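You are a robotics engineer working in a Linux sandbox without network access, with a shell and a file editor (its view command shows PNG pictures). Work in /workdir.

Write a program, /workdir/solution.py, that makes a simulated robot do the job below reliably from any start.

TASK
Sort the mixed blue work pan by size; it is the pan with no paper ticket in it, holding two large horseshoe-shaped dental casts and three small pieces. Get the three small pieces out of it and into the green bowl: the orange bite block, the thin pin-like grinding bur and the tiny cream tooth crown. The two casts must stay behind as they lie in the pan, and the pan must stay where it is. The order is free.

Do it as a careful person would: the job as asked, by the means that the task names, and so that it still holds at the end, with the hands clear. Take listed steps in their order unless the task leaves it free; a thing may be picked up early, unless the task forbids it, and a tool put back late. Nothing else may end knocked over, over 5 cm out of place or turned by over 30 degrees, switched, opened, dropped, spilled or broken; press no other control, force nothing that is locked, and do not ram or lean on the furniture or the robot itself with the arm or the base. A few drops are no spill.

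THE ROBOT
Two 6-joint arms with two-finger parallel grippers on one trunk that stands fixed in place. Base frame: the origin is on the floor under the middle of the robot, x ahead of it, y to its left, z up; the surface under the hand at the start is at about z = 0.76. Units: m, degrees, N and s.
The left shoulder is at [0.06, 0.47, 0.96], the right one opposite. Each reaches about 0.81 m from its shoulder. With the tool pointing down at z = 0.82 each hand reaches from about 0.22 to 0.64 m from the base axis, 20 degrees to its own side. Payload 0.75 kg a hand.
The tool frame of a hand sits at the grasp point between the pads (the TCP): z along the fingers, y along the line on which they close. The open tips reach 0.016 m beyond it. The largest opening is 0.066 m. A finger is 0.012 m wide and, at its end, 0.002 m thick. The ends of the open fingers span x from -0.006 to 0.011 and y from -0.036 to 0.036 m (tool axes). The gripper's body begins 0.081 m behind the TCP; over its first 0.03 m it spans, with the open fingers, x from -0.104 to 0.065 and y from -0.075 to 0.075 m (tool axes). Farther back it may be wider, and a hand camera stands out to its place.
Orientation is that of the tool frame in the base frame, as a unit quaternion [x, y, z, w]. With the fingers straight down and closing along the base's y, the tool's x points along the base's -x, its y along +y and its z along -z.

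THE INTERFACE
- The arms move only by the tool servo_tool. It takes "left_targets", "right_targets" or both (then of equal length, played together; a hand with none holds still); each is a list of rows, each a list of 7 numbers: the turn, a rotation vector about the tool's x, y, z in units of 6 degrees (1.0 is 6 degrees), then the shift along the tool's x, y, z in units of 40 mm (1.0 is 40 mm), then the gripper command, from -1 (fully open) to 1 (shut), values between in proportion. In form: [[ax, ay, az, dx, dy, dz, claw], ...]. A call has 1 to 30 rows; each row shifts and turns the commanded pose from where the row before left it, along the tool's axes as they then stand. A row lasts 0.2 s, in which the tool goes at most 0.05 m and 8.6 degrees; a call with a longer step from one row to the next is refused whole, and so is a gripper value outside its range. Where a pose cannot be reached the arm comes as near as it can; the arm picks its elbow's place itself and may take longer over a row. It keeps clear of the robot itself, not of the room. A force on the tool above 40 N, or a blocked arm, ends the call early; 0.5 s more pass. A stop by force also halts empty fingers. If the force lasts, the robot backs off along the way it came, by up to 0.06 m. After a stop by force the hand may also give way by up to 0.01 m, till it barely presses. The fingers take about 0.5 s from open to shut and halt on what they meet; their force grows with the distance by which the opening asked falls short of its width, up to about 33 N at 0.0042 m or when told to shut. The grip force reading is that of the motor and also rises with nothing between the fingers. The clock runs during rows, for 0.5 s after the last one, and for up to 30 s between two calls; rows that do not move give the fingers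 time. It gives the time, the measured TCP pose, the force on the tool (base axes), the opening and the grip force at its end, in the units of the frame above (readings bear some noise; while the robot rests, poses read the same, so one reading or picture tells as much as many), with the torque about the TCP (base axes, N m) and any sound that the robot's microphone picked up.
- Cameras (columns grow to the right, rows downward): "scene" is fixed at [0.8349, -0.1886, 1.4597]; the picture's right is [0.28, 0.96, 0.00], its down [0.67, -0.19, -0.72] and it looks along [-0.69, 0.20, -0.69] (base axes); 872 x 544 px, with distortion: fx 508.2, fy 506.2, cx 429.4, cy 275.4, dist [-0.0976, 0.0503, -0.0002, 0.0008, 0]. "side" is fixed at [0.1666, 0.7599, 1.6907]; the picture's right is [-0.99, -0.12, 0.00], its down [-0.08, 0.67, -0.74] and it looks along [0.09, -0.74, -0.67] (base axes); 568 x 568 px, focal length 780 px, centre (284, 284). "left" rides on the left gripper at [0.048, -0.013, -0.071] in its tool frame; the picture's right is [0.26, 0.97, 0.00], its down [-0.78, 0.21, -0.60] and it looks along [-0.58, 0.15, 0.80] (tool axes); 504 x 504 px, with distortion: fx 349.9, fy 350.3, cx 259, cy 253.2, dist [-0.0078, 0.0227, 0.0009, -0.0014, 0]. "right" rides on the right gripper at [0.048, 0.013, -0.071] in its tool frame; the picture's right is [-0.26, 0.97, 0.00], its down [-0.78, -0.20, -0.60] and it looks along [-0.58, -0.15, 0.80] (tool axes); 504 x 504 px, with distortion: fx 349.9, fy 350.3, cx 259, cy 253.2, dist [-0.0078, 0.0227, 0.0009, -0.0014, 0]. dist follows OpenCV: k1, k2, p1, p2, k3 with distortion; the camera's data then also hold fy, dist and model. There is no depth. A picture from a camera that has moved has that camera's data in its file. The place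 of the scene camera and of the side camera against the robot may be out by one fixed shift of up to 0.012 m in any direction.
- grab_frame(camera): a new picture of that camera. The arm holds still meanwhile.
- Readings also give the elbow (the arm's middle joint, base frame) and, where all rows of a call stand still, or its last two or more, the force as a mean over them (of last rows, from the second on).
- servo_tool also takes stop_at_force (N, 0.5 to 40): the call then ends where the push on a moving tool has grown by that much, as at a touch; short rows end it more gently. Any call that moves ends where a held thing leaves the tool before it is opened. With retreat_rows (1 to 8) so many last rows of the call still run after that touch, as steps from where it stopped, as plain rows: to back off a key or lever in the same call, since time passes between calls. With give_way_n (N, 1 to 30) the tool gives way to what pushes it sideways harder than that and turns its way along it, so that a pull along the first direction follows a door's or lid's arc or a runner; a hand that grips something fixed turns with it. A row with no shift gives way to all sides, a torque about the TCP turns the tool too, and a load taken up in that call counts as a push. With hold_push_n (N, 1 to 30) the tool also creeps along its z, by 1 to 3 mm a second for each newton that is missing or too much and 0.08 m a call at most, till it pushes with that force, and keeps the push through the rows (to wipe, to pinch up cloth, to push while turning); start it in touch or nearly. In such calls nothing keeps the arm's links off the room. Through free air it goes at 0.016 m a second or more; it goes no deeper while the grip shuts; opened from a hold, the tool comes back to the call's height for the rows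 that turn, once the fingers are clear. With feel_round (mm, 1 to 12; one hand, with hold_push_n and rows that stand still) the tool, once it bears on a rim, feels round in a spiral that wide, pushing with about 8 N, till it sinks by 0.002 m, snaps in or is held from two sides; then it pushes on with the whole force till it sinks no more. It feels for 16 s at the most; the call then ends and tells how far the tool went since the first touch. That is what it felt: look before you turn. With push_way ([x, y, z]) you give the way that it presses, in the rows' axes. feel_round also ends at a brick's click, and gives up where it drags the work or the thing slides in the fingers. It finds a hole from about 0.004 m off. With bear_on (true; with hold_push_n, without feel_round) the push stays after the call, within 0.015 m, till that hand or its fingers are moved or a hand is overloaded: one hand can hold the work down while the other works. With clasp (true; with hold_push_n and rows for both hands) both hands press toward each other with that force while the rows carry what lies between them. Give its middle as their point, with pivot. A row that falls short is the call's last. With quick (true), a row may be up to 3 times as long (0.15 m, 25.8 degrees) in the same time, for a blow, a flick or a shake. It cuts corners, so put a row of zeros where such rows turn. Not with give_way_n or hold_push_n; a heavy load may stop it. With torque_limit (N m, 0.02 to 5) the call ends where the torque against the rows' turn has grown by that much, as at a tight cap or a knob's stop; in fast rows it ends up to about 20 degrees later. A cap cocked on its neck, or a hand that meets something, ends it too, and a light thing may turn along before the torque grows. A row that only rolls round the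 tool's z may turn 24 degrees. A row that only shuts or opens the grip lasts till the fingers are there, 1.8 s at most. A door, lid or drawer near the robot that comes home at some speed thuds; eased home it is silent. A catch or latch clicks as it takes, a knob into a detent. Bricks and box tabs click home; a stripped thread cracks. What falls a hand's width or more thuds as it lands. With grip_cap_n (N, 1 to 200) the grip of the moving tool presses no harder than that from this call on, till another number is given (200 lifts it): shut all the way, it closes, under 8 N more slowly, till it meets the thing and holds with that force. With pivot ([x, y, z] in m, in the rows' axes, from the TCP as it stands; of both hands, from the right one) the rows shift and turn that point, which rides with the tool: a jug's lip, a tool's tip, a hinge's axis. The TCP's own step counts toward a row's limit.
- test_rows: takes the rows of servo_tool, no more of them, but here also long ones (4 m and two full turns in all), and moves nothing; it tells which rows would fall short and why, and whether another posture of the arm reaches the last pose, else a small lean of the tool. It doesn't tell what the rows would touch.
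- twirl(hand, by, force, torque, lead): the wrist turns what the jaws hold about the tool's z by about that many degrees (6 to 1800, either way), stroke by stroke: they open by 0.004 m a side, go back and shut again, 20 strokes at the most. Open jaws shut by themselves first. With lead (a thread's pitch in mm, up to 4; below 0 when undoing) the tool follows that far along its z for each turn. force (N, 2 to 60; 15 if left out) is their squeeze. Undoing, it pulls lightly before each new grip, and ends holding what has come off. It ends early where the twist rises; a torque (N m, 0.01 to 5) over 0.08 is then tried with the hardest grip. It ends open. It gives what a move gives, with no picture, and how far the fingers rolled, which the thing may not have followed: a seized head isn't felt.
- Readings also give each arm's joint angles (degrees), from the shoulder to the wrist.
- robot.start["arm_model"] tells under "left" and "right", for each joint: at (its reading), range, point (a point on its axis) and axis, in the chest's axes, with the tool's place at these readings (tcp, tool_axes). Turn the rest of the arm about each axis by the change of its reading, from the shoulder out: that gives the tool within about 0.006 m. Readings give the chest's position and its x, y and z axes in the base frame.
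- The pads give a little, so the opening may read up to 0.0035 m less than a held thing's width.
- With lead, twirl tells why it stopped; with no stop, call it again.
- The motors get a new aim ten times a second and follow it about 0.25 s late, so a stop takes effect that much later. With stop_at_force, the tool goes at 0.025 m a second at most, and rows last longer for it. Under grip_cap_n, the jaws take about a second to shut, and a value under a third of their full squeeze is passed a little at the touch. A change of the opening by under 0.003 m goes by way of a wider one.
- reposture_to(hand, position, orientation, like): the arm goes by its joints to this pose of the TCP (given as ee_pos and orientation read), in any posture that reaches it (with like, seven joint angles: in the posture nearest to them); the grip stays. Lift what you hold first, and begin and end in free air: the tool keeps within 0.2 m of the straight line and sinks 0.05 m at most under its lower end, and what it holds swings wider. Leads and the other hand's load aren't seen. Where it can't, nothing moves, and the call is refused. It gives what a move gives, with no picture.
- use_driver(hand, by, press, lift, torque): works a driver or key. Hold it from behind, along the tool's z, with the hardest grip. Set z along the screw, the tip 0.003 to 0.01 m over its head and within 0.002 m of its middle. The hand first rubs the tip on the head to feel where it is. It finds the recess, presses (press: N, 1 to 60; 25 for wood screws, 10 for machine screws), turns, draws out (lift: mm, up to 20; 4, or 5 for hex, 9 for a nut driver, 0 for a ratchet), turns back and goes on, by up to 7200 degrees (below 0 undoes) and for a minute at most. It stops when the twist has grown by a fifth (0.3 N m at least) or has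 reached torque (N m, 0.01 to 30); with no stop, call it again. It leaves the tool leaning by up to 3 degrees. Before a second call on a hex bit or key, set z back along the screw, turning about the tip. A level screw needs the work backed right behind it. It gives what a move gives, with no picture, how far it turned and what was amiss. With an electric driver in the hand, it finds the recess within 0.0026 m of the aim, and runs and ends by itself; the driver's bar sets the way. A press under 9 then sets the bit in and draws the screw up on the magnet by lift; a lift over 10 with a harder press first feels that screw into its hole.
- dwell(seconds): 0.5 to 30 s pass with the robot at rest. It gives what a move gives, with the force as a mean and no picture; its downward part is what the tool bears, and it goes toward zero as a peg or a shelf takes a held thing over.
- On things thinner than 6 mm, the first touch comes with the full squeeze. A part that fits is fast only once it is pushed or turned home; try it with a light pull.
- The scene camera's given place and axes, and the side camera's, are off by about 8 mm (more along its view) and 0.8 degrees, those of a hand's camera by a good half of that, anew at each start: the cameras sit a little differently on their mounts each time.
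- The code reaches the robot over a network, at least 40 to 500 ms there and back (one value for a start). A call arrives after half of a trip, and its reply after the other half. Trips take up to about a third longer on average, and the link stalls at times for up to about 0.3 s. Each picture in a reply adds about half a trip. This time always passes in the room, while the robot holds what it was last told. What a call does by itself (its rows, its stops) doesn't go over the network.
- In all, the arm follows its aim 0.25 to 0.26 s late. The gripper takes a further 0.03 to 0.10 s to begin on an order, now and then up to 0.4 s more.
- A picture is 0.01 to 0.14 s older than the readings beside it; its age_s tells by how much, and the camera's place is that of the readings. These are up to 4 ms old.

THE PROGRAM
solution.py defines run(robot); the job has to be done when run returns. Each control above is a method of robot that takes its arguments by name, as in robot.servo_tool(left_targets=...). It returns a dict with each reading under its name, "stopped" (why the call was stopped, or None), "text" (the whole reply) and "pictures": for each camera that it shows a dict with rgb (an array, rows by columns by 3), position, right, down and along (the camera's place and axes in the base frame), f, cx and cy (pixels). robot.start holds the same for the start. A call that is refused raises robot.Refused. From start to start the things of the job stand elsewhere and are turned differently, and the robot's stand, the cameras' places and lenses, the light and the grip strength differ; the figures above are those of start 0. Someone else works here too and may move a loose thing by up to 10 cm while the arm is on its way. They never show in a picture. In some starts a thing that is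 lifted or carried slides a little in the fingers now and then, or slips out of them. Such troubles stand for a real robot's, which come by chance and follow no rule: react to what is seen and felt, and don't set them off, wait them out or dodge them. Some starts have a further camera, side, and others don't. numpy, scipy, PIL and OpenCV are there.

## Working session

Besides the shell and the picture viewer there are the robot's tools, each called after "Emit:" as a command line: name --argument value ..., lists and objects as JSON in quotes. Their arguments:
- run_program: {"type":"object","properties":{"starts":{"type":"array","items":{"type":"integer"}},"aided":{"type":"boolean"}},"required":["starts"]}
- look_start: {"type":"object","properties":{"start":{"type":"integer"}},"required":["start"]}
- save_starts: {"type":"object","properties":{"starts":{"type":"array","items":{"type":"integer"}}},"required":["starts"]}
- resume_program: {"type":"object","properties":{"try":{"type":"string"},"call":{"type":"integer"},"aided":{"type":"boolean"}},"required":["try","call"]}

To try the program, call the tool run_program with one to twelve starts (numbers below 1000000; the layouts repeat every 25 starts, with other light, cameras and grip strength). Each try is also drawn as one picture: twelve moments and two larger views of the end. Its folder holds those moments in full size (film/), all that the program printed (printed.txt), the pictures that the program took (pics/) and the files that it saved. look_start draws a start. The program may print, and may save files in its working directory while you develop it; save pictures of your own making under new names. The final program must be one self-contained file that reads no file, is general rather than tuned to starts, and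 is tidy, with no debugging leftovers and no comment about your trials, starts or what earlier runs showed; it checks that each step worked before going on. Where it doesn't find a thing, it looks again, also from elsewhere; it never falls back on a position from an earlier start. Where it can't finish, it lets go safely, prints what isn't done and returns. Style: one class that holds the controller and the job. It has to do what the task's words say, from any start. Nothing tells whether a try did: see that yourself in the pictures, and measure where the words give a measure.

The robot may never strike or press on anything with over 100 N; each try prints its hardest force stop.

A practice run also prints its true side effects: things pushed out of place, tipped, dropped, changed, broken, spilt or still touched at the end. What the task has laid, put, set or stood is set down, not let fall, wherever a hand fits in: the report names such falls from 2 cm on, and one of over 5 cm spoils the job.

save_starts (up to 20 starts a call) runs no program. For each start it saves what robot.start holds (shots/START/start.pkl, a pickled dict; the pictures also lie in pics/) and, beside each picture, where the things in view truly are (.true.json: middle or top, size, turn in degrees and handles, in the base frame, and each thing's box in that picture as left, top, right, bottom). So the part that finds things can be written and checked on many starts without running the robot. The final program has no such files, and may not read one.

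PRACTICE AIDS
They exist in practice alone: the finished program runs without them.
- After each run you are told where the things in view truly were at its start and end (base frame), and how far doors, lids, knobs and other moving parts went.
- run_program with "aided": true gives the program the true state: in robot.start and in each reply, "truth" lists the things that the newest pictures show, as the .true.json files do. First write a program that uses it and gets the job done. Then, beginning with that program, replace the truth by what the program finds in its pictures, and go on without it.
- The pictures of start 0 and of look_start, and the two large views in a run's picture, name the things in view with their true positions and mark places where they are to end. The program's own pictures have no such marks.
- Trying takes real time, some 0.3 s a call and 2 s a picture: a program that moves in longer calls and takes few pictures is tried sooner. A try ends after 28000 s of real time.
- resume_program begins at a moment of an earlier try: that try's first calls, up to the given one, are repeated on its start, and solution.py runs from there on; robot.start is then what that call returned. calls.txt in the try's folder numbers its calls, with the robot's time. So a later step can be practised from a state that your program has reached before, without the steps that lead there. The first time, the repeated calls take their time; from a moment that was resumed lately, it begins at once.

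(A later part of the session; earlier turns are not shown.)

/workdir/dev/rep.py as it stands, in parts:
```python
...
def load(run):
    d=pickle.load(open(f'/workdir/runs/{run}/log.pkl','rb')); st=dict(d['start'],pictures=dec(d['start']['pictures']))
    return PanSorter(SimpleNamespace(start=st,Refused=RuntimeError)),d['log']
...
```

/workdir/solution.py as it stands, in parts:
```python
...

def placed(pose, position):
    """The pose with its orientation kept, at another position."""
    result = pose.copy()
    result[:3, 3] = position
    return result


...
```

Emit:
run_program --starts '[300,301,303,304,305,307,311,313,316,317,319,322]'

```text
start 300: the program ran to its end; ended at 348 s after 135 calls; force stops 0; side effects: none; picture: runs/030_start300/film.png
truly, at the start (base frame, m): bite block middle [0.456, -0.06, 0.769], turned -90.0 degrees; green mixing bowl middle [0.303, -0.014, 0.803], turned 90.0 degrees; grinding bur middle [0.442, -0.005, 0.764], turned -90.0 degrees; porcelain crown middle [0.455, 0.04, 0.768], turned -90.0 degrees; dental cast middle [0.425, -0.179, 0.777], turned 61.0 degrees; dental cast middle [0.489, -0.125, 0.777], turned -79.0 degrees; lamp head middle [0.473, 0.14, 1.257], turned to -0.0 degrees (shut 0.0, open 35.0); lamp button middle [0.457, 0.1, 1.302], slid to -0.0 (shut 0.0, open 0.003); blue work pan middle [0.455, -0.06, 0.797], turned 0.0 degrees; lid middle [0.559, 0.172, 0.82], turned -115.0 degrees; syringe plunger middle [0.518, 0.135, 0.767], slid to -0.0 (shut 0.0, open 0.045); upper lamp arm middle [0.574, 0.347, 1.281], turned to -0.0 degrees (shut 0.0, open 45.0); glaze syringe middle [0.516, 0.213, 0.767], turned 91.0 degrees; thinner bottle middle [0.559, 0.172, 0.792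], turned -115.0 degrees; ceramic-tipped tweezers leaf middle [0.535, 0.212, 0.767], turned to 4.5 degrees (shut 0.0, open 4.0); syringe cap middle [0.514, 0.264, 0.767], turned 91.0 degrees
truly, at the end (base frame, m): bite block middle [0.295, -0.017, 0.775], turned -82.0 degrees; green mixing bowl middle [0.303, -0.014, 0.803], turned 90.0 degrees; porcelain crown middle [0.307, -0.008, 0.769], turned 169.0 degrees; dental cast middle [0.426, -0.175, 0.777], turned 61.0 degrees; dental cast middle [0.49, -0.122, 0.777], turned -79.0 degrees; locking tweezers leaf middle [0.518, -0.355, 0.768], turned to 4.5 degrees (shut 0.0, open 4.0); locking tweezers middle [0.514, -0.352, 0.761], turned 89.0 degrees; powder jar lid middle [0.538, -0.444, 0.84], turned to 128.0 degrees (shut 0.0, open 170.0); tweezers slide lock middle [0.517, -0.415, 0.765], slid to 0.0 (shut 0.0, open 0.08); syringe cap middle [0.514, 0.264, 0.767], turned 91.0 degrees; stone die middle [0.533, 0.399, 0.773], turned -70.0 degrees; powder spoon middle [0.558, -0.424, 0.819], turned -81.0 degrees; glaze syringe middle [0.516, 0.213, 0.767], turned 91.0 degrees; porcelain powder jar middle [0.556, -0.41, 0.79], turned -160.0 degrees; pink flask lid middle [0.438, -0.643, 0.975], turned -90.0 degrees; pink flask middle [0.438, -0.643, 0.866], turned -90.0 degrees
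truly, parts that move: lamp head turns from 0 (shut) to 35 (open) degrees: -0 at the start, -0 to -0 on the way, -0 at the end; lamp button slides from 0 (shut) to 3 (open) mm: -0 at the start, -0 to -0 on the way, -0 at the end; syringe plunger slides from 0 (shut) to 45 (open) mm: -0 at the start, -0 to -0 on the way, -0 at the end; upper lamp arm turns from 0 (shut) to 45 (open) degrees: -0 at the start, -0 to -0 on the way, -0 at the end; ceramic-tipped tweezers leaf turns from 0 (shut) to 4 (open) degrees: 4.5 at the start, 4.5 to 4.5 on the way, 4.5 at the end; locking tweezers leaf turns from 0 (shut) to 4 (open) degrees: 4.5 at the start, 4.5 to 4.5 on the way, 4.5 at the end; powder jar lid turns from 0 (shut) to 170 (open) degrees: 128 at the start, 128 to 128 on the way, 128 at the end; tweezers slide lock slides from 0 (shut) to 80 (open) mm: 0 at the start, 0 to 0 on the way, 0 at the end
All three pieces are in the bowl.

start 301: the program ran to its end; ended at 225 s after 126 calls; force stops 0; side effects: none; picture: runs/030_start301/film.png
truly, at the start (base frame, m): bite block middle [0.406, 0.04, 0.769], turned -90.0 degrees; green mixing bowl middle [0.262, 0.08, 0.803], turned -90.0 degrees; grinding bur middle [0.392, 0.095, 0.764], turned -90.0 degrees; porcelain crown middle [0.405, 0.14, 0.768], turned -90.0 degrees; dental cast middle [0.375, -0.079, 0.777], turned 61.0 degrees; dental cast middle [0.439, -0.025, 0.777], turned -79.0 degrees; lamp head middle [0.423, 0.24, 1.257], turned to -0.0 degrees (shut 0.0, open 35.0); blue work pan middle [0.405, 0.04, 0.797], turned 0.0 degrees; blue spatula middle [0.558, -0.055, 0.771], turned 26.0 degrees; paper tissue middle [0.545, -0.042, 0.768]; paper tissue middle [0.57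, -0.058, 0.769]; glass slab middle [0.572, -0.048, 0.763], turned -97.0 degrees; stirring stick middle [0.59, -0.187, 0.82], turned -1.0 degrees; stirring stick middle [0.59, -0.199, 0.819], turned 2.0 degrees; locking tweezers leaf middle [0.468, -0.255, 0.768], turned to 4.5 degrees (shut 0.0, open 4.0); locking tweezers middle [0.464, -0.252, 0.761], turned 89.0 degrees
truly, at the end (base frame, m): bite block middle [0.274, 0.078, 0.776], turned -119.0 degrees; green mixing bowl middle [0.262, 0.08, 0.803], turned -90.0 degrees; grinding bur middle [0.256, 0.078, 0.765], turned -91.0 degrees; porcelain crown middle [0.268, 0.088, 0.769], turned 18.0 degrees; dental cast middle [0.375, -0.075, 0.777], turned 61.0 degrees; dental cast middle [0.44, -0.022, 0.777], turned -79.0 degrees; pink flask middle [0.388, -0.543, 0.866], turned -90.0 degrees; powder jar lid middle [0.488, -0.344, 0.84], turned to 128.0 degrees (shut 0.0, open 170.0); syringe cap middle [0.464, 0.364, 0.767], turned 91.0 degrees; glaze syringe middle [0.466, 0.313, 0.767], turned 91.0 degrees; tweezers slide lock middle [0.467, -0.315, 0.765], slid to 0.0 (shut 0.0, open 0.08); ceramic-tipped tweezers leaf middle [0.485, 0.312, 0.767], turned to 4.5 degrees (shut 0.0, open 4.0); orange lid middle [0.497, -0.463, 0.889], turned -90.0 degrees; lid middle [0.509, 0.272, 0.82], turned -115.0 degrees; syringe plunger middle [0.468, 0.235, 0.767], slid to -0.0 (shut 0.0, open 0.045); locking tweezers leaf middle [0.468, -0.255, 0.768], turned to 4.5 degrees (shut 0.0, open 4.0)
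truly, parts that move: lamp head turns from 0 (shut) to 35 (open) degrees: -0 at the start, -0 to -0 on the way, -0 at the end; locking tweezers leaf turns from 0 (shut) to 4 (open) degrees: 4.5 at the start, 4.5 to 4.5 on the way, 4.5 at the end; syringe plunger slides from 0 (shut) to 45 (open) mm: -0 at the start, -0 to -0 on the way, -0 at the end; ceramic-tipped tweezers leaf turns from 0 (shut) to 4 (open) degrees: 4.5 at the start, 4.5 to 4.5 on the way, 4.5 at the end; powder jar lid turns from 0 (shut) to 170 (open) degrees: 128 at the start, 128 to 128 on the way, 128 at the end; tweezers slide lock slides from 0 (shut) to 80 (open) mm: 0 at the start, 0 to 0 on the way, 0 at the end
All three pieces are in the bowl.

start 303: the program ran to its end; ended at 259 s after 134 calls; force stops 0; side effects: none; picture: runs/030_start303/film.png
truly, at the start (base frame, m): bite block middle [0.456, -0.06, 0.769], turned -90.0 degrees; green mixing bowl middle [0.312, -0.02, 0.803], turned -90.0 degrees; grinding bur middle [0.442, -0.005, 0.764], turned -90.0 degrees; porcelain crown middle [0.455, 0.04, 0.768], turned -90.0 degrees; dental cast middle [0.425, -0.179, 0.777], turned 61.0 degrees; dental cast middle [0.489, -0.125, 0.777], turned -79.0 degrees; lamp head middle [0.473, 0.14, 1.257], turned to -0.0 degrees (shut 0.0, open 35.0); lamp button middle [0.457, 0.1, 1.302], slid to -0.0 (shut 0.0, open 0.003); blue work pan middle [0.455, -0.06, 0.797], turned 0.0 degrees; locking tweezers leaf middle [0.518, -0.355, 0.768], turned to 4.5 degrees (shut 0.0, open 4.0); blue spatula middle [0.608, -0.155, 0.771], turned 26.0 degrees; locking tweezers middle [0.514, -0.352, 0.761], turned 89.0 degrees; paper tissue middle [0.595, -0.142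, 0.768]; stirring stick middle [0.64, -0.287, 0.82], turned -1.0 degrees; stirring stick middle [0.64, -0.299, 0.819], turned 2.0 degrees; powder jar lid middle [0.538, -0.444, 0.84], turned to 128.0 degrees (shut 0.0, open 170.0)
truly, at the end (base frame, m): bite block middle [0.314, -0.026, 0.776], turned -88.0 degrees; green mixing bowl middle [0.312, -0.02, 0.803], turned -90.0 degrees; dental cast middle [0.425, -0.176, 0.777], turned 61.0 degrees; dental cast middle [0.49, -0.122, 0.777], turned -79.0 degrees; locking tweezers leaf middle [0.518, -0.355, 0.768], turned to 4.5 degrees (shut 0.0, open 4.0); locking tweezers middle [0.514, -0.352, 0.761], turned 89.0 degrees; syringe cap middle [0.514, 0.264, 0.767], turned 91.0 degrees; powder jar lid middle [0.538, -0.444, 0.84], turned to 128.0 degrees (shut 0.0, open 170.0); tweezers slide lock middle [0.517, -0.415, 0.765], slid to 0.0 (shut 0.0, open 0.08); stone die middle [0.533, 0.399, 0.773], turned -70.0 degrees; glaze syringe middle [0.516, 0.213, 0.767], turned 91.0 degrees; powder spoon middle [0.558, -0.424, 0.819], turned -81.0 degrees; porcelain powder jar middle [0.556, -0.41, 0.79], turned -160.0 degrees; pink flask lid middle [0.438, -0.643, 0.975], turned -90.0 degrees; ceramic-tipped tweezers leaf middle [0.535, 0.212, 0.767], turned to 4.5 degrees (shut 0.0, open 4.0); pink flask middle [0.438, -0.643, 0.866], turned -90.0 degrees
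truly, parts that move: lamp head turns from 0 (shut) to 35 (open) degrees: -0 at the start, -0 to -0 on the way, -0 at the end; lamp button slides from 0 (shut) to 3 (open) mm: -0 at the start, -0 to -0 on the way, -0 at the end; locking tweezers leaf turns from 0 (shut) to 4 (open) degrees: 4.5 at the start, 4.5 to 4.5 on the way, 4.5 at the end; powder jar lid turns from 0 (shut) to 170 (open) degrees: 128 at the start, 128 to 128 on the way, 128 at the end; syringe plunger slides from 0 (shut) to 45 (open) mm: -0 at the start, -0 to -0 on the way, -0 at the end; ceramic-tipped tweezers leaf turns from 0 (shut) to 4 (open) degrees: 4.5 at the start, 4.5 to 4.5 on the way, 4.5 at the end; tweezers slide lock slides from 0 (shut) to 80 (open) mm: 0 at the start, 0 to 0 on the way, 0 at the end
All three pieces are in the bowl.

start 304: the program ran to its end; ended at 254 s after 125 calls; force stops 0; side effects: none; picture: runs/030_start304/film.png
truly, at the start (base frame, m): bite block middle [0.406, -0.01, 0.769], turned -90.0 degrees; green mixing bowl middle [0.262, 0.03, 0.803], turned -90.0 degrees; grinding bur middle [0.392, 0.045, 0.764], turned -90.0 degrees; porcelain crown middle [0.405, 0.09, 0.768], turned -90.0 degrees; dental cast middle [0.375, -0.129, 0.777], turned 61.0 degrees; dental cast middle [0.439, -0.075, 0.777], turned -79.0 degrees; lamp head middle [0.423, 0.19, 1.257], turned to -0.0 degrees (shut 0.0, open 35.0); blue work pan middle [0.405, -0.01, 0.797], turned 0.0 degrees; lid middle [0.509, 0.222, 0.82], turned -115.0 degrees; paper tissue middle [0.545, -0.092, 0.768]; blue spatula middle [0.558, -0.105, 0.771], turned 26.0 degrees; syringe plunger middle [0.468, 0.185, 0.767], slid to -0.0 (shut 0.0, open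 0.045); paper tissue middle [0.57, -0.108, 0.769]; upper lamp arm middle [0.524, 0.397, 1.281], turned to -0.0 degrees (shut 0.0, open 45.0); glass slab middle [0.572, -0.098, 0.763], turned -97.0 degrees; thinner bottle middle [0.509, 0.222, 0.792], turned -115.0 degrees
truly, at the end (base frame, m): bite block middle [0.262, 0.027, 0.777], turned -88.0 degrees; green mixing bowl middle [0.262, 0.03, 0.803], turned -90.0 degrees; grinding bur middle [0.259, 0.031, 0.765], turned -90.0 degrees; dental cast middle [0.375, -0.135, 0.777], turned 61.0 degrees; dental cast middle [0.439, -0.081, 0.777], turned -79.0 degrees; powder jar lid middle [0.488, -0.394, 0.84], turned to 128.0 degrees (shut 0.0, open 170.0); tweezers slide lock middle [0.467, -0.365, 0.765], slid to 0.0 (shut 0.0, open 0.08); pink flask lid middle [0.388, -0.593, 0.975], turned -90.0 degrees; locking tweezers leaf middle [0.468, -0.305, 0.768], turned to 4.5 degrees (shut 0.0, open 4.0); locking tweezers middle [0.464, -0.302, 0.761], turned 89.0 degrees; glaze syringe middle [0.466, 0.263, 0.767], turned 91.0 degrees; pink flask middle [0.388, -0.593, 0.866], turned -90.0 degrees; powder spoon middle [0.508, -0.374, 0.819], turned -81.0 degrees; ceramic-tipped tweezers leaf middle [0.485, 0.262, 0.767], turned to 4.5 degrees (shut 0.0, open 4.0); porcelain powder jar middle [0.506, -0.36, 0.79], turned -160.0 degrees; orange lid middle [0.497, -0.513, 0.889], turned -90.0 degrees
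truly, parts that move: lamp head turns from 0 (shut) to 35 (open) degrees: -0 at the start, -0 to -0 on the way, -0 at the end; syringe plunger slides from 0 (shut) to 45 (open) mm: -0 at the start, -0 to -0 on the way, -0 at the end; upper lamp arm turns from 0 (shut) to 45 (open) degrees: -0 at the start, -0 to -0 on the way, -0 at the end; ceramic-tipped tweezers leaf turns from 0 (shut) to 4 (open) degrees: 4.5 at the start, 4.5 to 4.5 on the way, 4.5 at the end; powder jar lid turns from 0 (shut) to 170 (open) degrees: 128 at the start, 128 to 128 on the way, 128 at the end; tweezers slide lock slides from 0 (shut) to 80 (open) mm: 0 at the start, 0 to 0 on the way, 0 at the end; locking tweezers leaf turns from 0 (shut) to 4 (open) degrees: 4.5 at the start, 4.5 to 4.5 on the way, 4.5 at the end
All three pieces are in the bowl.

start 305: the program ran to its end; ended at 251 s after 121 calls; force stops 0; side effects: none; picture: runs/030_start305/film.png
truly, at the start (base frame, m): bite block middle [0.456, -0.01, 0.769], turned -90.0 degrees; green mixing bowl middle [0.312, 0.03, 0.803], turned -90.0 degrees; grinding bur middle [0.442, 0.045, 0.764], turned -90.0 degrees; porcelain crown middle [0.455, 0.09, 0.768], turned -90.0 degrees; dental cast middle [0.425, -0.129, 0.777], turned 61.0 degrees; dental cast middle [0.489, -0.075, 0.777], turned -79.0 degrees; lamp head middle [0.473, 0.19, 1.257], turned to -0.0 degrees (shut 0.0, open 35.0); lamp button middle [0.457, 0.15, 1.302], slid to -0.0 (shut 0.0, open 0.003); blue work pan middle [0.455, -0.01, 0.797], turned 0.0 degrees; lid middle [0.559, 0.222, 0.82], turned -115.0 degrees; syringe plunger middle [0.518, 0.185, 0.767], slid to -0.0 (shut 0.0, open 0.045); glaze syringe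 middle [0.516, 0.263, 0.767], turned 91.0 degrees; blue spatula middle [0.608, -0.105, 0.771], turned 26.0 degrees; paper tissue middle [0.595, -0.092, 0.768]; thinner bottle middle [0.559, 0.222, 0.792], turned -115.0 degrees; locking tweezers leaf middle [0.518, -0.305, 0.768], turned to 4.5 degrees (shut 0.0, open 4.0)
truly, at the end (base frame, m): bite block middle [0.321, 0.035, 0.775], turned -93.0 degrees; green mixing bowl middle [0.312, 0.03, 0.803], turned -90.0 degrees; grinding bur middle [0.314, 0.034, 0.765], turned -56.0 degrees; porcelain crown middle [0.307, 0.043, 0.769], turned 6.0 degrees; dental cast middle [0.425, -0.131, 0.777], turned 61.0 degrees; dental cast middle [0.49, -0.077, 0.777], turned -79.0 degrees; pink flask lid middle [0.438, -0.593, 0.975], turned -90.0 degrees; powder jar lid middle [0.538, -0.394, 0.84], turned to 128.0 degrees (shut 0.0, open 170.0); pink flask middle [0.438, -0.593, 0.866], turned -90.0 degrees; locking tweezers leaf middle [0.518, -0.305, 0.768], turned to 4.5 degrees (shut 0.0, open 4.0); tweezers slide lock middle [0.517, -0.365, 0.765], slid to 0.0 (shut 0.0, open 0.08); locking tweezers middle [0.514, -0.302, 0.761], turned 89.0 degrees; syringe cap middle [0.514, 0.314, 0.767], turned 91.0 degrees; glaze syringe middle [0.516, 0.263, 0.767], turned 91.0 degrees; powder spoon middle [0.558, -0.374, 0.819], turned -81.0 degrees; porcelain powder jar middle [0.556, -0.36, 0.79], turned -160.0 degrees
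truly, parts that move: lamp head turns from 0 (shut) to 35 (open) degrees: -0 at the start, -0 to -0 on the way, -0 at the end; lamp button slides from 0 (shut) to 3 (open) mm: -0 at the start, -0 to -0 on the way, -0 at the end; syringe plunger slides from 0 (shut) to 45 (open) mm: -0 at the start, -0 to -0 on the way, -0 at the end; locking tweezers leaf turns from 0 (shut) to 4 (open) degrees: 4.5 at the start, 4.5 to 4.5 on the way, 4.5 at the end; ceramic-tipped tweezers leaf turns from 0 (shut) to 4 (open) degrees: 4.5 at the start, 4.5 to 4.5 on the way, 4.5 at the end; powder jar lid turns from 0 (shut) to 170 (open) degrees: 128 at the start, 128 to 128 on the way, 128 at the end; tweezers slide lock slides from 0 (shut) to 80 (open) mm: 0 at the start, 0 to 0 on the way, 0 at the end
All three pieces are in the bowl.

start 307: the program ran to its end; ended at 270 s after 135 calls; force stops 0; side effects: none; picture: runs/030_start307/film.png
truly, at the start (base frame, m): bite block middle [0.386, -0.329, 0.769], turned -135.0 degrees; green mixing bowl middle [0.313, -0.199, 0.803], turned -135.0 degrees; grinding bur middle [0.415, -0.28, 0.764], turned -135.0 degrees; porcelain crown middle [0.456, -0.258, 0.768], turned -135.0 degrees; dental cast middle [0.28, -0.391, 0.777], turned 16.0 degrees; dental cast middle [0.363, -0.399, 0.777], turned -124.0 degrees; stirring stick middle [0.356, -0.62, 0.82], turned -46.0 degrees; stirring stick middle [0.347, -0.629, 0.819], turned -43.0 degrees; blue work pan middle [0.385, -0.329, 0.797], turned -45.0 degrees; blue spatula middle [0.426, -0.504, 0.771], turned -19.0 degrees; locking tweezers leaf middle [0.222, -0.581, 0.768], turned to 4.5 degrees (shut 0.0, open 4.0); paper tissue middle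 [0.427, -0.486, 0.768]; locking tweezers middle [0.221, -0.577, 0.761], turned 44.0 degrees; paper tissue middle [0.433, -0.514, 0.769]; glass slab middle [0.441, -0.509, 0.763], turned -142.0 degrees; porcelain powder jar middle [0.209, -0.648, 0.79], turned 155.0 degrees
truly, at the end (base frame, m): bite block middle [0.307, -0.192, 0.776], turned -145.0 degrees; green mixing bowl middle [0.313, -0.199, 0.803], turned -135.0 degrees; porcelain crown middle [0.314, -0.206, 0.769], turned -160.0 degrees; dental cast middle [0.282, -0.39, 0.777], turned 16.0 degrees; dental cast middle [0.365, -0.398, 0.777], turned -124.0 degrees; blue work pan middle [0.387, -0.327, 0.797], turned -45.0 degrees; locking tweezers leaf middle [0.222, -0.581, 0.768], turned to 4.5 degrees (shut 0.0, open 4.0); locking tweezers middle [0.221, -0.577, 0.761], turned 44.0 degrees; blue spatula middle [0.426, -0.504, 0.771], turned -19.0 degrees; paper tissue middle [0.427, -0.486, 0.768]; paper tissue middle [0.433, -0.514, 0.769]; glass slab middle [0.441, -0.509, 0.763], turned -142.0 degrees; stirring stick middle [0.356, -0.62, 0.82], turned -46.0 degrees; stirring stick middle [0.347, -0.629, 0.819], turned -43.0 degrees; red rinse bowl middle [0.335, -0.662, 0.789], turned -135.0 degrees; stain brush middle [0.574, -0.392, 0.783], turned -59.0 degrees
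truly, parts that move: locking tweezers leaf turns from 0 (shut) to 4 (open) degrees: 4.5 at the start, 4.5 to 4.5 on the way, 4.5 at the end; tweezers slide lock slides from 0 (shut) to 80 (open) mm: 0 at the start, 0 to 0 on the way, 0 at the end; syringe plunger slides from 0 (shut) to 45 (open) mm: -0 at the start, -0 to -0 on the way, -0 at the end; ceramic-tipped tweezers leaf turns from 0 (shut) to 4 (open) degrees: 4.5 at the start, 4.5 to 4.5 on the way, 4.5 at the end
All three pieces are in the bowl.

start 311: the program ran to its end; ended at 211 s after 120 calls; force stops 0; side effects: none; picture: runs/030_start311/film.png
truly, at the start (base frame, m): bite block middle [0.406, 0.04, 0.769], turned -90.0 degrees; green mixing bowl middle [0.262, 0.08, 0.803], turned -90.0 degrees; grinding bur middle [0.392, 0.095, 0.764], turned -90.0 degrees; porcelain crown middle [0.405, 0.14, 0.768], turned -90.0 degrees; dental cast middle [0.375, -0.079, 0.777], turned 61.0 degrees; dental cast middle [0.439, -0.025, 0.777], turned -79.0 degrees; lamp head middle [0.423, 0.24, 1.257], turned to -0.0 degrees (shut 0.0, open 35.0); lamp button middle [0.407, 0.2, 1.302], slid to -0.0 (shut 0.0, open 0.003); blue work pan middle [0.405, 0.04, 0.797], turned 0.0 degrees; blue spatula middle [0.558, -0.055, 0.771], turned 26.0 degrees; paper tissue middle [0.545, -0.042, 0.768]; upper lamp arm middle [0.524, 0.447, 1.281], turned to -0.0 degrees (shut 0.0, open 45.0); locking tweezers leaf middle [0.468, -0.255, 0.768], turned to 4.5 degrees (shut 0.0, open 4.0); stirring stick middle [0.59, -0.187, 0.82], turned -1.0 degrees; paper tissue middle [0.57, -0.058, 0.769]; locking tweezers middle [0.464, -0.252, 0.761], turned 89.0 degrees
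truly, at the end (base frame, m): bite block middle [0.26, 0.079, 0.776], turned -91.0 degrees; green mixing bowl middle [0.262, 0.08, 0.803], turned -90.0 degrees; grinding bur middle [0.257, 0.079, 0.765], turned -89.0 degrees; dental cast middle [0.375, -0.078, 0.777], turned 61.0 degrees; dental cast middle [0.44, -0.025, 0.777], turned -79.0 degrees; pink flask lid middle [0.388, -0.543, 0.975], turned -90.0 degrees; pink flask middle [0.388, -0.543, 0.866], turned -90.0 degrees; powder jar lid middle [0.488, -0.344, 0.84], turned to 128.0 degrees (shut 0.0, open 170.0); glaze syringe middle [0.466, 0.313, 0.767], turned 91.0 degrees; tweezers slide lock middle [0.467, -0.315, 0.765], slid to 0.0 (shut 0.0, open 0.08); orange lid middle [0.497, -0.463, 0.889], turned -90.0 degrees; locking tweezers leaf middle [0.468, -0.255, 0.768], turned to 4.5 degrees (shut 0.0, open 4.0); powder spoon middle [0.508, -0.324, 0.819], turned -81.0 degrees; locking tweezers middle [0.464, -0.252, 0.761], turned 89.0 degrees; ceramic-tipped tweezers leaf middle [0.485, 0.312, 0.767], turned to 4.5 degrees (shut 0.0, open 4.0); syringe plunger middle [0.468, 0.235, 0.767], slid to -0.0 (shut 0.0, open 0.045)
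truly, parts that move: lamp head turns from 0 (shut) to 35 (open) degrees: -0 at the start, -0 to -0 on the way, -0 at the end; lamp button slides from 0 (shut) to 3 (open) mm: -0 at the start, -0 to -0 on the way, -0 at the end; upper lamp arm turns from 0 (shut) to 45 (open) degrees: -0 at the start, -0 to -0 on the way, -0 at the end; locking tweezers leaf turns from 0 (shut) to 4 (open) degrees: 4.5 at the start, 4.5 to 4.5 on the way, 4.5 at the end; syringe plunger slides from 0 (shut) to 45 (open) mm: -0 at the start, -0 to -0 on the way, -0 at the end; ceramic-tipped tweezers leaf turns from 0 (shut) to 4 (open) degrees: 4.5 at the start, 4.5 to 4.5 on the way, 4.5 at the end; powder jar lid turns from 0 (shut) to 170 (open) degrees: 128 at the start, 128 to 128 on the way, 128 at the end; tweezers slide lock slides from 0 (shut) to 80 (open) mm: 0 at the start, 0 to 0 on the way, 0 at the end
All three pieces are in the bowl.

start 313: the program ran to its end; ended at 250 s after 130 calls; force stops 0; side effects: none; picture: runs/030_start313/film.png
truly, at the start (base frame, m): bite block middle [0.456, -0.06, 0.769], turned -90.0 degrees; green mixing bowl middle [0.312, -0.02, 0.803], turned -90.0 degrees; grinding bur middle [0.442, -0.005, 0.764], turned -90.0 degrees; porcelain crown middle [0.455, 0.04, 0.768], turned -90.0 degrees; dental cast middle [0.425, -0.179, 0.777], turned 61.0 degrees; dental cast middle [0.489, -0.125, 0.777], turned -79.0 degrees; lamp head middle [0.473, 0.14, 1.257], turned to -0.0 degrees (shut 0.0, open 35.0); lamp button middle [0.457, 0.1, 1.302], slid to -0.0 (shut 0.0, open 0.003); blue work pan middle [0.455, -0.06, 0.797], turned 0.0 degrees; upper lamp arm middle [0.574, 0.347, 1.281], turned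 to -0.0 degrees (shut 0.0, open 45.0); lid middle [0.559, 0.172, 0.82], turned -115.0 degrees
truly, at the end (base frame, m): bite block middle [0.313, -0.025, 0.78], turned -90.0 degrees; green mixing bowl middle [0.312, -0.02, 0.803], turned -90.0 degrees; dental cast middle [0.425, -0.172, 0.777], turned 61.0 degrees; dental cast middle [0.49, -0.119, 0.777], turned -79.0 degrees; locking tweezers leaf middle [0.518, -0.355, 0.768], turned to 4.5 degrees (shut 0.0, open 4.0); locking tweezers middle [0.514, -0.352, 0.761], turned 89.0 degrees; syringe cap middle [0.514, 0.269, 0.767], turned 92.0 degrees; powder jar lid middle [0.538, -0.444, 0.84], turned to 128.0 degrees (shut 0.0, open 170.0); tweezers slide lock middle [0.517, -0.414, 0.765], slid to 0.0 (shut 0.0, open 0.08); stone die middle [0.533, 0.4, 0.773], turned -70.0 degrees; glaze syringe middle [0.516, 0.219, 0.767], turned 92.0 degrees; powder spoon middle [0.558, -0.424, 0.819], turned -81.0 degrees; porcelain powder jar middle [0.556, -0.41, 0.79], turned -160.0 degrees; pink flask lid middle [0.438, -0.643, 0.975], turned -90.0 degrees; ceramic-tipped tweezers leaf middle [0.535, 0.212, 0.767], turned to 4.5 degrees (shut 0.0, open 4.0); ceramic-tipped tweezers middle [0.539, 0.208, 0.761], turned -90.0 degrees
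truly, parts that move: lamp head turns from 0 (shut) to 35 (open) degrees: -0 at the start, -0 to -0 on the way, -0 at the end; lamp button slides from 0 (shut) to 3 (open) mm: -0 at the start, -0 to -0 on the way, -0 at the end; upper lamp arm turns from 0 (shut) to 45 (open) degrees: -0 at the start, -0 to -0 on the way, -0 at the end; syringe plunger slides from 0 (shut) to 45 (open) mm: -0 at the start, -0 to -0 on the way, -0 at the end; ceramic-tipped tweezers leaf turns from 0 (shut) to 4 (open) degrees: 4.5 at the start, 4.5 to 4.5 on the way, 4.5 at the end; locking tweezers leaf turns from 0 (shut) to 4 (open) degrees: 4.5 at the start, 4.5 to 4.5 on the way, 4.5 at the end; powder jar lid turns from 0 (shut) to 170 (open) degrees: 128 at the start, 128 to 128 on the way, 128 at the end; tweezers slide lock slides from 0 (shut) to 80 (open) mm: 0 at the start, 0 to 0 on the way, 0 at the end
All three pieces are in the bowl.

start 316: the program ran to its end; ended at 265 s after 137 calls; force stops 0; side effects: none; picture: runs/030_start316/film.png
truly, at the start (base frame, m): bite block middle [0.456, -0.06, 0.769], turned -90.0 degrees; green mixing bowl middle [0.312, -0.02, 0.803], turned -90.0 degrees; grinding bur middle [0.442, -0.005, 0.764], turned -90.0 degrees; porcelain crown middle [0.455, 0.04, 0.768], turned -90.0 degrees; dental cast middle [0.425, -0.179, 0.777], turned 61.0 degrees; dental cast middle [0.489, -0.125, 0.777], turned -79.0 degrees; lamp head middle [0.479, 0.137, 1.252], turned to -2.1 degrees (shut 0.0, open 35.0); lamp button middle [0.463, 0.096, 1.296], slid to -0.0 (shut 0.0, open 0.003); blue work pan middle [0.455, -0.06, 0.797], turned 0.0 degrees; paper tissue middle [0.595, -0.142, 0.768]; blue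 spatula middle [0.608, -0.155, 0.771], turned 26.0 degrees; locking tweezers leaf middle [0.518, -0.355, 0.768], turned to 4.5 degrees (shut 0.0, open 4.0); paper tissue middle [0.62, -0.157, 0.769]; locking tweezers middle [0.514, -0.352, 0.761], turned 89.0 degrees; glass slab middle [0.622, -0.148, 0.763], turned -97.0 degrees; stirring stick middle [0.64, -0.287, 0.82], turned -1.0 degrees
truly, at the end (base frame, m): bite block middle [0.304, -0.021, 0.774], turned -78.0 degrees; green mixing bowl middle [0.312, -0.02, 0.803], turned -90.0 degrees; dental cast middle [0.425, -0.175, 0.777], turned 61.0 degrees; dental cast middle [0.49, -0.122, 0.777], turned -79.0 degrees; locking tweezers leaf middle [0.518, -0.355, 0.768], turned to 4.5 degrees (shut 0.0, open 4.0); locking tweezers middle [0.514, -0.352, 0.761], turned 89.0 degrees; syringe cap middle [0.514, 0.264, 0.767], turned 92.0 degrees; powder jar lid middle [0.538, -0.444, 0.84], turned to 128.0 degrees (shut 0.0, open 170.0); tweezers slide lock middle [0.517, -0.414, 0.765], slid to 0.0 (shut 0.0, open 0.08); stone die middle [0.533, 0.4, 0.773], turned -70.0 degrees; glaze syringe middle [0.516, 0.213, 0.767], turned 92.0 degrees; powder spoon middle [0.558, -0.424, 0.819], turned -81.0 degrees; porcelain powder jar middle [0.556, -0.41, 0.79], turned -160.0 degrees; pink flask lid middle [0.438, -0.643, 0.975], turned -90.0 degrees; ceramic-tipped tweezers leaf middle [0.535, 0.212, 0.767], turned to 4.5 degrees (shut 0.0, open 4.0); ceramic-tipped tweezers middle [0.539, 0.208, 0.761], turned -90.0 degrees
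truly, parts that move: lamp head turns from 0 (shut) to 35 (open) degrees: -2.1 at the start, -2.1 to -2.1 on the way, -2.1 at the end; lamp button slides from 0 (shut) to 3 (open) mm: -0 at the start, -0 to -0 on the way, -0 at the end; locking tweezers leaf turns from 0 (shut) to 4 (open) degrees: 4.5 at the start, 4.5 to 4.5 on the way, 4.5 at the end; syringe plunger slides from 0 (shut) to 45 (open) mm: -0 at the start, -0 to -0 on the way, -0 at the end; ceramic-tipped tweezers leaf turns from 0 (shut) to 4 (open) degrees: 4.5 at the start, 4.5 to 4.5 on the way, 4.5 at the end; powder jar lid turns from 0 (shut) to 170 (open) degrees: 128 at the start, 128 to 128 on the way, 128 at the end; tweezers slide lock slides from 0 (shut) to 80 (open) mm: 0 at the start, 0 to 0 on the way, 0 at the end
All three pieces are in the bowl.

start 317: the program ran to its end; ended at 248 s after 120 calls; force stops 0; side effects: none; picture: runs/030_start317/film.png
truly, at the start (base frame, m): bite block middle [0.406, -0.01, 0.769], turned -90.0 degrees; green mixing bowl middle [0.262, 0.03, 0.803], turned -90.0 degrees; grinding bur middle [0.392, 0.045, 0.764], turned -90.0 degrees; porcelain crown middle [0.405, 0.09, 0.768], turned -90.0 degrees; dental cast middle [0.375, -0.129, 0.777], turned 61.0 degrees; dental cast middle [0.439, -0.075, 0.777], turned -79.0 degrees; lamp head middle [0.423, 0.19, 1.257], turned to -0.0 degrees (shut 0.0, open 35.0); lamp button middle [0.407, 0.15, 1.302], slid to -0.0 (shut 0.0, open 0.003); blue work pan middle [0.405, -0.01, 0.797], turned 0.0 degrees; lid middle [0.509, 0.222, 0.82], turned -115.0 degrees; syringe plunger middle [0.468, 0.185, 0.767], slid to -0.0 (shut 0.0, open 0.045); glaze syringe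 middle [0.466, 0.263, 0.767], turned 91.0 degrees; thinner bottle middle [0.509, 0.222, 0.792], turned -115.0 degrees; ceramic-tipped tweezers leaf middle [0.485, 0.262, 0.767], turned to 4.5 degrees (shut 0.0, open 4.0); ceramic-tipped tweezers middle [0.489, 0.258, 0.761], turned -90.0 degrees; syringe cap middle [0.464, 0.314, 0.767], turned 91.0 degrees
truly, at the end (base frame, m): bite block middle [0.267, 0.033, 0.776], turned -91.0 degrees; green mixing bowl middle [0.262, 0.03, 0.803], turned -90.0 degrees; grinding bur middle [0.258, 0.028, 0.765], turned -88.0 degrees; porcelain crown middle [0.256, 0.036, 0.769], turned -89.0 degrees; dental cast middle [0.374, -0.127, 0.777], turned 61.0 degrees; dental cast middle [0.439, -0.074, 0.777], turned -79.0 degrees; syringe cap middle [0.464, 0.314, 0.767], turned 91.0 degrees; powder jar lid middle [0.488, -0.394, 0.84], turned to 128.0 degrees (shut 0.0, open 170.0); locking tweezers leaf middle [0.468, -0.305, 0.768], turned to 4.5 degrees (shut 0.0, open 4.0); glaze syringe middle [0.466, 0.263, 0.767], turned 91.0 degrees; tweezers slide lock middle [0.467, -0.365, 0.765], slid to 0.0 (shut 0.0, open 0.08); locking tweezers middle [0.464, -0.302, 0.761], turned 89.0 degrees; pink flask lid middle [0.388, -0.593, 0.975], turned -90.0 degrees; pink flask middle [0.388, -0.593, 0.866], turned -90.0 degrees; powder spoon middle [0.508, -0.374, 0.819], turned -81.0 degrees; ceramic-tipped tweezers leaf middle [0.485, 0.262, 0.767], turned to 4.5 degrees (shut 0.0, open 4.0)
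truly, parts that move: lamp head turns from 0 (shut) to 35 (open) degrees: -0 at the start, -0 to -0 on the way, -0 at the end; lamp button slides from 0 (shut) to 3 (open) mm: -0 at the start, -0 to -0 on the way, -0 at the end; syringe plunger slides from 0 (shut) to 45 (open) mm: -0 at the start, -0 to -0 on the way, -0 at the end; ceramic-tipped tweezers leaf turns from 0 (shut) to 4 (open) degrees: 4.5 at the start, 4.5 to 4.5 on the way, 4.5 at the end; powder jar lid turns from 0 (shut) to 170 (open) degrees: 128 at the start, 128 to 128 on the way, 128 at the end; locking tweezers leaf turns from 0 (shut) to 4 (open) degrees: 4.5 at the start, 4.5 to 4.5 on the way, 4.5 at the end; tweezers slide lock slides from 0 (shut) to 80 (open) mm: 0 at the start, 0 to 0 on the way, 0 at the end
All three pieces are in the bowl.

start 319: the program ran to its end; ended at 226 s after 114 calls; force stops 0; side effects: none; picture: runs/030_start319/film.png
truly, at the start (base frame, m): bite block middle [0.456, -0.01, 0.769], turned -90.0 degrees; green mixing bowl middle [0.312, 0.03, 0.803], turned -90.0 degrees; grinding bur middle [0.442, 0.045, 0.764], turned -90.0 degrees; porcelain crown middle [0.455, 0.09, 0.768], turned -90.0 degrees; dental cast middle [0.425, -0.129, 0.777], turned 61.0 degrees; dental cast middle [0.489, -0.075, 0.777], turned -79.0 degrees; lamp head middle [0.473, 0.19, 1.257], turned to -0.0 degrees (shut 0.0, open 35.0); lamp button middle [0.457, 0.15, 1.302], slid to -0.0 (shut 0.0, open 0.003); blue work pan middle [0.455, -0.01, 0.797], turned 0.0 degrees; paper tissue middle [0.595, -0.092, 0.768]; blue spatula middle [0.608, -0.105, 0.771], turned 26.0 degrees; lid middle [0.559, 0.222, 0.82], turned -115.0 degrees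; locking tweezers leaf middle [0.518, -0.305, 0.768], turned to 4.5 degrees (shut 0.0, open 4.0); syringe plunger middle [0.518, 0.185, 0.767], slid to -0.0 (shut 0.0, open 0.045); locking tweezers middle [0.514, -0.302, 0.761], turned 89.0 degrees; upper lamp arm middle [0.574, 0.397, 1.281], turned to -0.0 degrees (shut 0.0, open 45.0)
truly, at the end (base frame, m): bite block middle [0.321, 0.033, 0.772], turned -98.0 degrees; green mixing bowl middle [0.312, 0.03, 0.803], turned -90.0 degrees; grinding bur middle [0.313, 0.037, 0.765], turned -56.0 degrees; porcelain crown middle [0.301, 0.039, 0.769], turned -97.0 degrees; dental cast middle [0.426, -0.133, 0.777], turned 61.0 degrees; dental cast middle [0.49, -0.08, 0.777], turned -79.0 degrees; powder jar lid middle [0.538, -0.394, 0.84], turned to 128.0 degrees (shut 0.0, open 170.0); syringe cap middle [0.514, 0.314, 0.767], turned 92.0 degrees; pink flask middle [0.438, -0.593, 0.866], turned -90.0 degrees; tweezers slide lock middle [0.517, -0.364, 0.765], slid to 0.0 (shut 0.0, open 0.08); locking tweezers leaf middle [0.518, -0.305, 0.768], turned to 4.5 degrees (shut 0.0, open 4.0); locking tweezers middle [0.514, -0.302, 0.761], turned 89.0 degrees; glaze syringe middle [0.516, 0.263, 0.767], turned 92.0 degrees; powder spoon middle [0.558, -0.374, 0.819], turned -81.0 degrees; ceramic-tipped tweezers leaf middle [0.535, 0.262, 0.767], turned to 4.5 degrees (shut 0.0, open 4.0); ceramic-tipped tweezers middle [0.539, 0.258, 0.761], turned -90.0 degrees
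truly, parts that move: lamp head turns from 0 (shut) to 35 (open) degrees: -0 at the start, -0 to -0 on the way, -0 at the end; lamp button slides from 0 (shut) to 3 (open) mm: -0 at the start, -0 to -0 on the way, -0 at the end; locking tweezers leaf turns from 0 (shut) to 4 (open) degrees: 4.5 at the start, 4.5 to 4.5 on the way, 4.5 at the end; syringe plunger slides from 0 (shut) to 45 (open) mm: -0 at the start, -0 to -0 on the way, -0 at the end; upper lamp arm turns from 0 (shut) to 45 (open) degrees: -0 at the start, -0 to -0 on the way, -0 at the end; ceramic-tipped tweezers leaf turns from 0 (shut) to 4 (open) degrees: 4.5 at the start, 4.5 to 4.5 on the way, 4.5 at the end; powder jar lid turns from 0 (shut) to 170 (open) degrees: 128 at the start, 128 to 128 on the way, 128 at the end; tweezers slide lock slides from 0 (shut) to 80 (open) mm: 0 at the start, 0 to 0 on the way, 0 at the end
All three pieces are in the bowl.

start 322: the program ran to its end; ended at 216 s after 122 calls; force stops 0; side effects: none; picture: runs/030_start322/film.png
truly, at the start (base frame, m): bite block middle [0.456, -0.01, 0.769], turned -90.0 degrees; green mixing bowl middle [0.312, 0.03, 0.803], turned -90.0 degrees; grinding bur middle [0.442, 0.045, 0.764], turned -90.0 degrees; porcelain crown middle [0.455, 0.09, 0.768], turned -90.0 degrees; dental cast middle [0.425, -0.129, 0.777], turned 61.0 degrees; dental cast middle [0.489, -0.075, 0.777], turned -79.0 degrees; lamp head middle [0.473, 0.19, 1.257], turned to -0.0 degrees (shut 0.0, open 35.0); blue work pan middle [0.455, -0.01, 0.797], turned 0.0 degrees; upper lamp arm middle [0.574, 0.397, 1.281], turned to -0.0 degrees (shut 0.0, open 45.0); lid middle [0.559, 0.222, 0.82], turned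 -115.0 degrees
truly, at the end (base frame, m): bite block middle [0.312, 0.035, 0.773], turned -88.0 degrees; green mixing bowl middle [0.312, 0.03, 0.803], turned -90.0 degrees; grinding bur middle [0.318, 0.031, 0.765], turned -79.0 degrees; porcelain crown middle [0.289, 0.028, 0.769], turned -94.0 degrees; dental cast middle [0.426, -0.132, 0.777], turned 61.0 degrees; dental cast middle [0.49, -0.079, 0.777], turned -79.0 degrees; syringe cap middle [0.514, 0.314, 0.767], turned 92.0 degrees; powder jar lid middle [0.538, -0.394, 0.84], turned to 128.0 degrees (shut 0.0, open 170.0); locking tweezers leaf middle [0.518, -0.305, 0.768], turned to 4.5 degrees (shut 0.0, open 4.0); pink flask middle [0.438, -0.593, 0.866], turned -90.0 degrees; tweezers slide lock middle [0.517, -0.364, 0.765], slid to 0.0 (shut 0.0, open 0.08); glaze syringe middle [0.516, 0.263, 0.767], turned 92.0 degrees; locking tweezers middle [0.514, -0.302, 0.761], turned 89.0 degrees; powder spoon middle [0.558, -0.374, 0.819], turned -81.0 degrees; ceramic-tipped tweezers leaf middle [0.535, 0.262, 0.767], turned to 4.5 degrees (shut 0.0, open 4.0); ceramic-tipped tweezers middle [0.539, 0.258, 0.761], turned -90.0 degrees
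truly, parts that move: lamp head turns from 0 (shut) to 35 (open) degrees: -0 at the start, -0 to -0 on the way, -0 at the end; upper lamp arm turns from 0 (shut) to 45 (open) degrees: -0 at the start, -0 to -0 on the way, -0 at the end; syringe plunger slides from 0 (shut) to 45 (open) mm: -0 at the start, -0 to -0 on the way, -0 at the end; ceramic-tipped tweezers leaf turns from 0 (shut) to 4 (open) degrees: 4.5 at the start, 4.5 to 4.5 on the way, 4.5 at the end; locking tweezers leaf turns from 0 (shut) to 4 (open) degrees: 4.5 at the start, 4.5 to 4.5 on the way, 4.5 at the end; powder jar lid turns from 0 (shut) to 170 (open) degrees: 128 at the start, 128 to 128 on the way, 128 at the end; tweezers slide lock slides from 0 (shut) to 80 (open) mm: 0 at the start, 0 to 0 on the way, 0 at the end
All three pieces are in the bowl.
```

```bash
cd /workdir; cmp solution.py dev/final_v9.py && echo same; cmp solution.py runs/030_start300/solution.py && echo same_as_run; cat > dev/peek.py <<'E'
# peek.py prefix from to: the hand pictures taken down in the bowl, one row a run
import sys,glob,json,cv2,numpy as np
rows=[]
for r in sorted(glob.glob(f'runs/{sys.argv[1]}_*'))[int(sys.argv[2]):int(sys.argv[3])]:
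    ims=[]; names=[]
    for f in sorted(glob.glob(r+'/pics/*_left.json')+glob.glob(r+'/pics/*_right.json')):
        c=json.load(open(f)); im=cv2.imread(f[:-5]+'.png'); b,g,rr=cv2.split(im.astype(int))
        green=((g>rr+8)&(g>b+4)).mean()
        if green>.3 and c['position'][2]<.945:
            n=f.split('/')[-1][:-5]; names.append((n,round(c['position'][2],3)))
            im=cv2.resize(im[100:440,80:420],(250,250),interpolation=cv2.INTER_AREA); cv2.putText(im,r.split('start')[1]+' '+n,(2,16),0,.55,(0,255,255),2); ims.append(im)
    print(r,names); ims=ims[-3:]; rows.append(np.hstack(ims+[np.zeros((250,250,3),np.uint8)]*(3-len(ims))))
h=(len(rows)+1)//2; rows+=[rows[0]*0]*(2*h-len(rows))
cv2.imwrite(sys.argv[4],np.hstack([np.vstack(rows[:h]),np.vstack(rows[h:])]))
E
python3 dev/peek.py 030 0 6 dev/m1.png; python3 dev/peek.py 030 6 12 dev/m2.png
```

```text
same
same_as_run
runs/030_start300 [('057_right', 0.922), ('104_right', 0.931), ('115_right', 0.921), ('159_right', 0.923)]
runs/030_start301 [('055_left', 0.925), ('096_left', 0.922), ('146_left', 0.923)]
runs/030_start303 [('056_right', 0.921), ('105_left', 0.919), ('156_right', 0.924)]
runs/030_start304 [('058_left', 0.928), ('099_left', 0.927), ('131_left', 0.944), ('147_left', 0.927)]
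runs/030_start305 [('058_left', 0.924), ('101_left', 0.927), ('131_left', 0.931), ('144_left', 0.926)]
runs/030_start307 [('059_right', 0.922), ('119_right', 0.922), ('158_right', 0.922)]
runs/030_start311 [('054_left', 0.928), ('098_left', 0.926), ('140_left', 0.927)]
runs/030_start313 [('052_right', 0.922), ('105_left', 0.924), ('151_right', 0.922)]
runs/030_start316 [('056_right', 0.92), ('109_left', 0.927), ('159_right', 0.919)]
runs/030_start317 [('056_left', 0.92), ('098_left', 0.921), ('130_left', 0.942), ('142_left', 0.924)]
runs/030_start319 [('054_left', 0.925), ('096_left', 0.92), ('123_left', 0.932), ('135_left', 0.922)]
runs/030_start322 [('056_left', 0.927), ('102_left', 0.923), ('131_left', 0.934), ('143_left', 0.922)]
```

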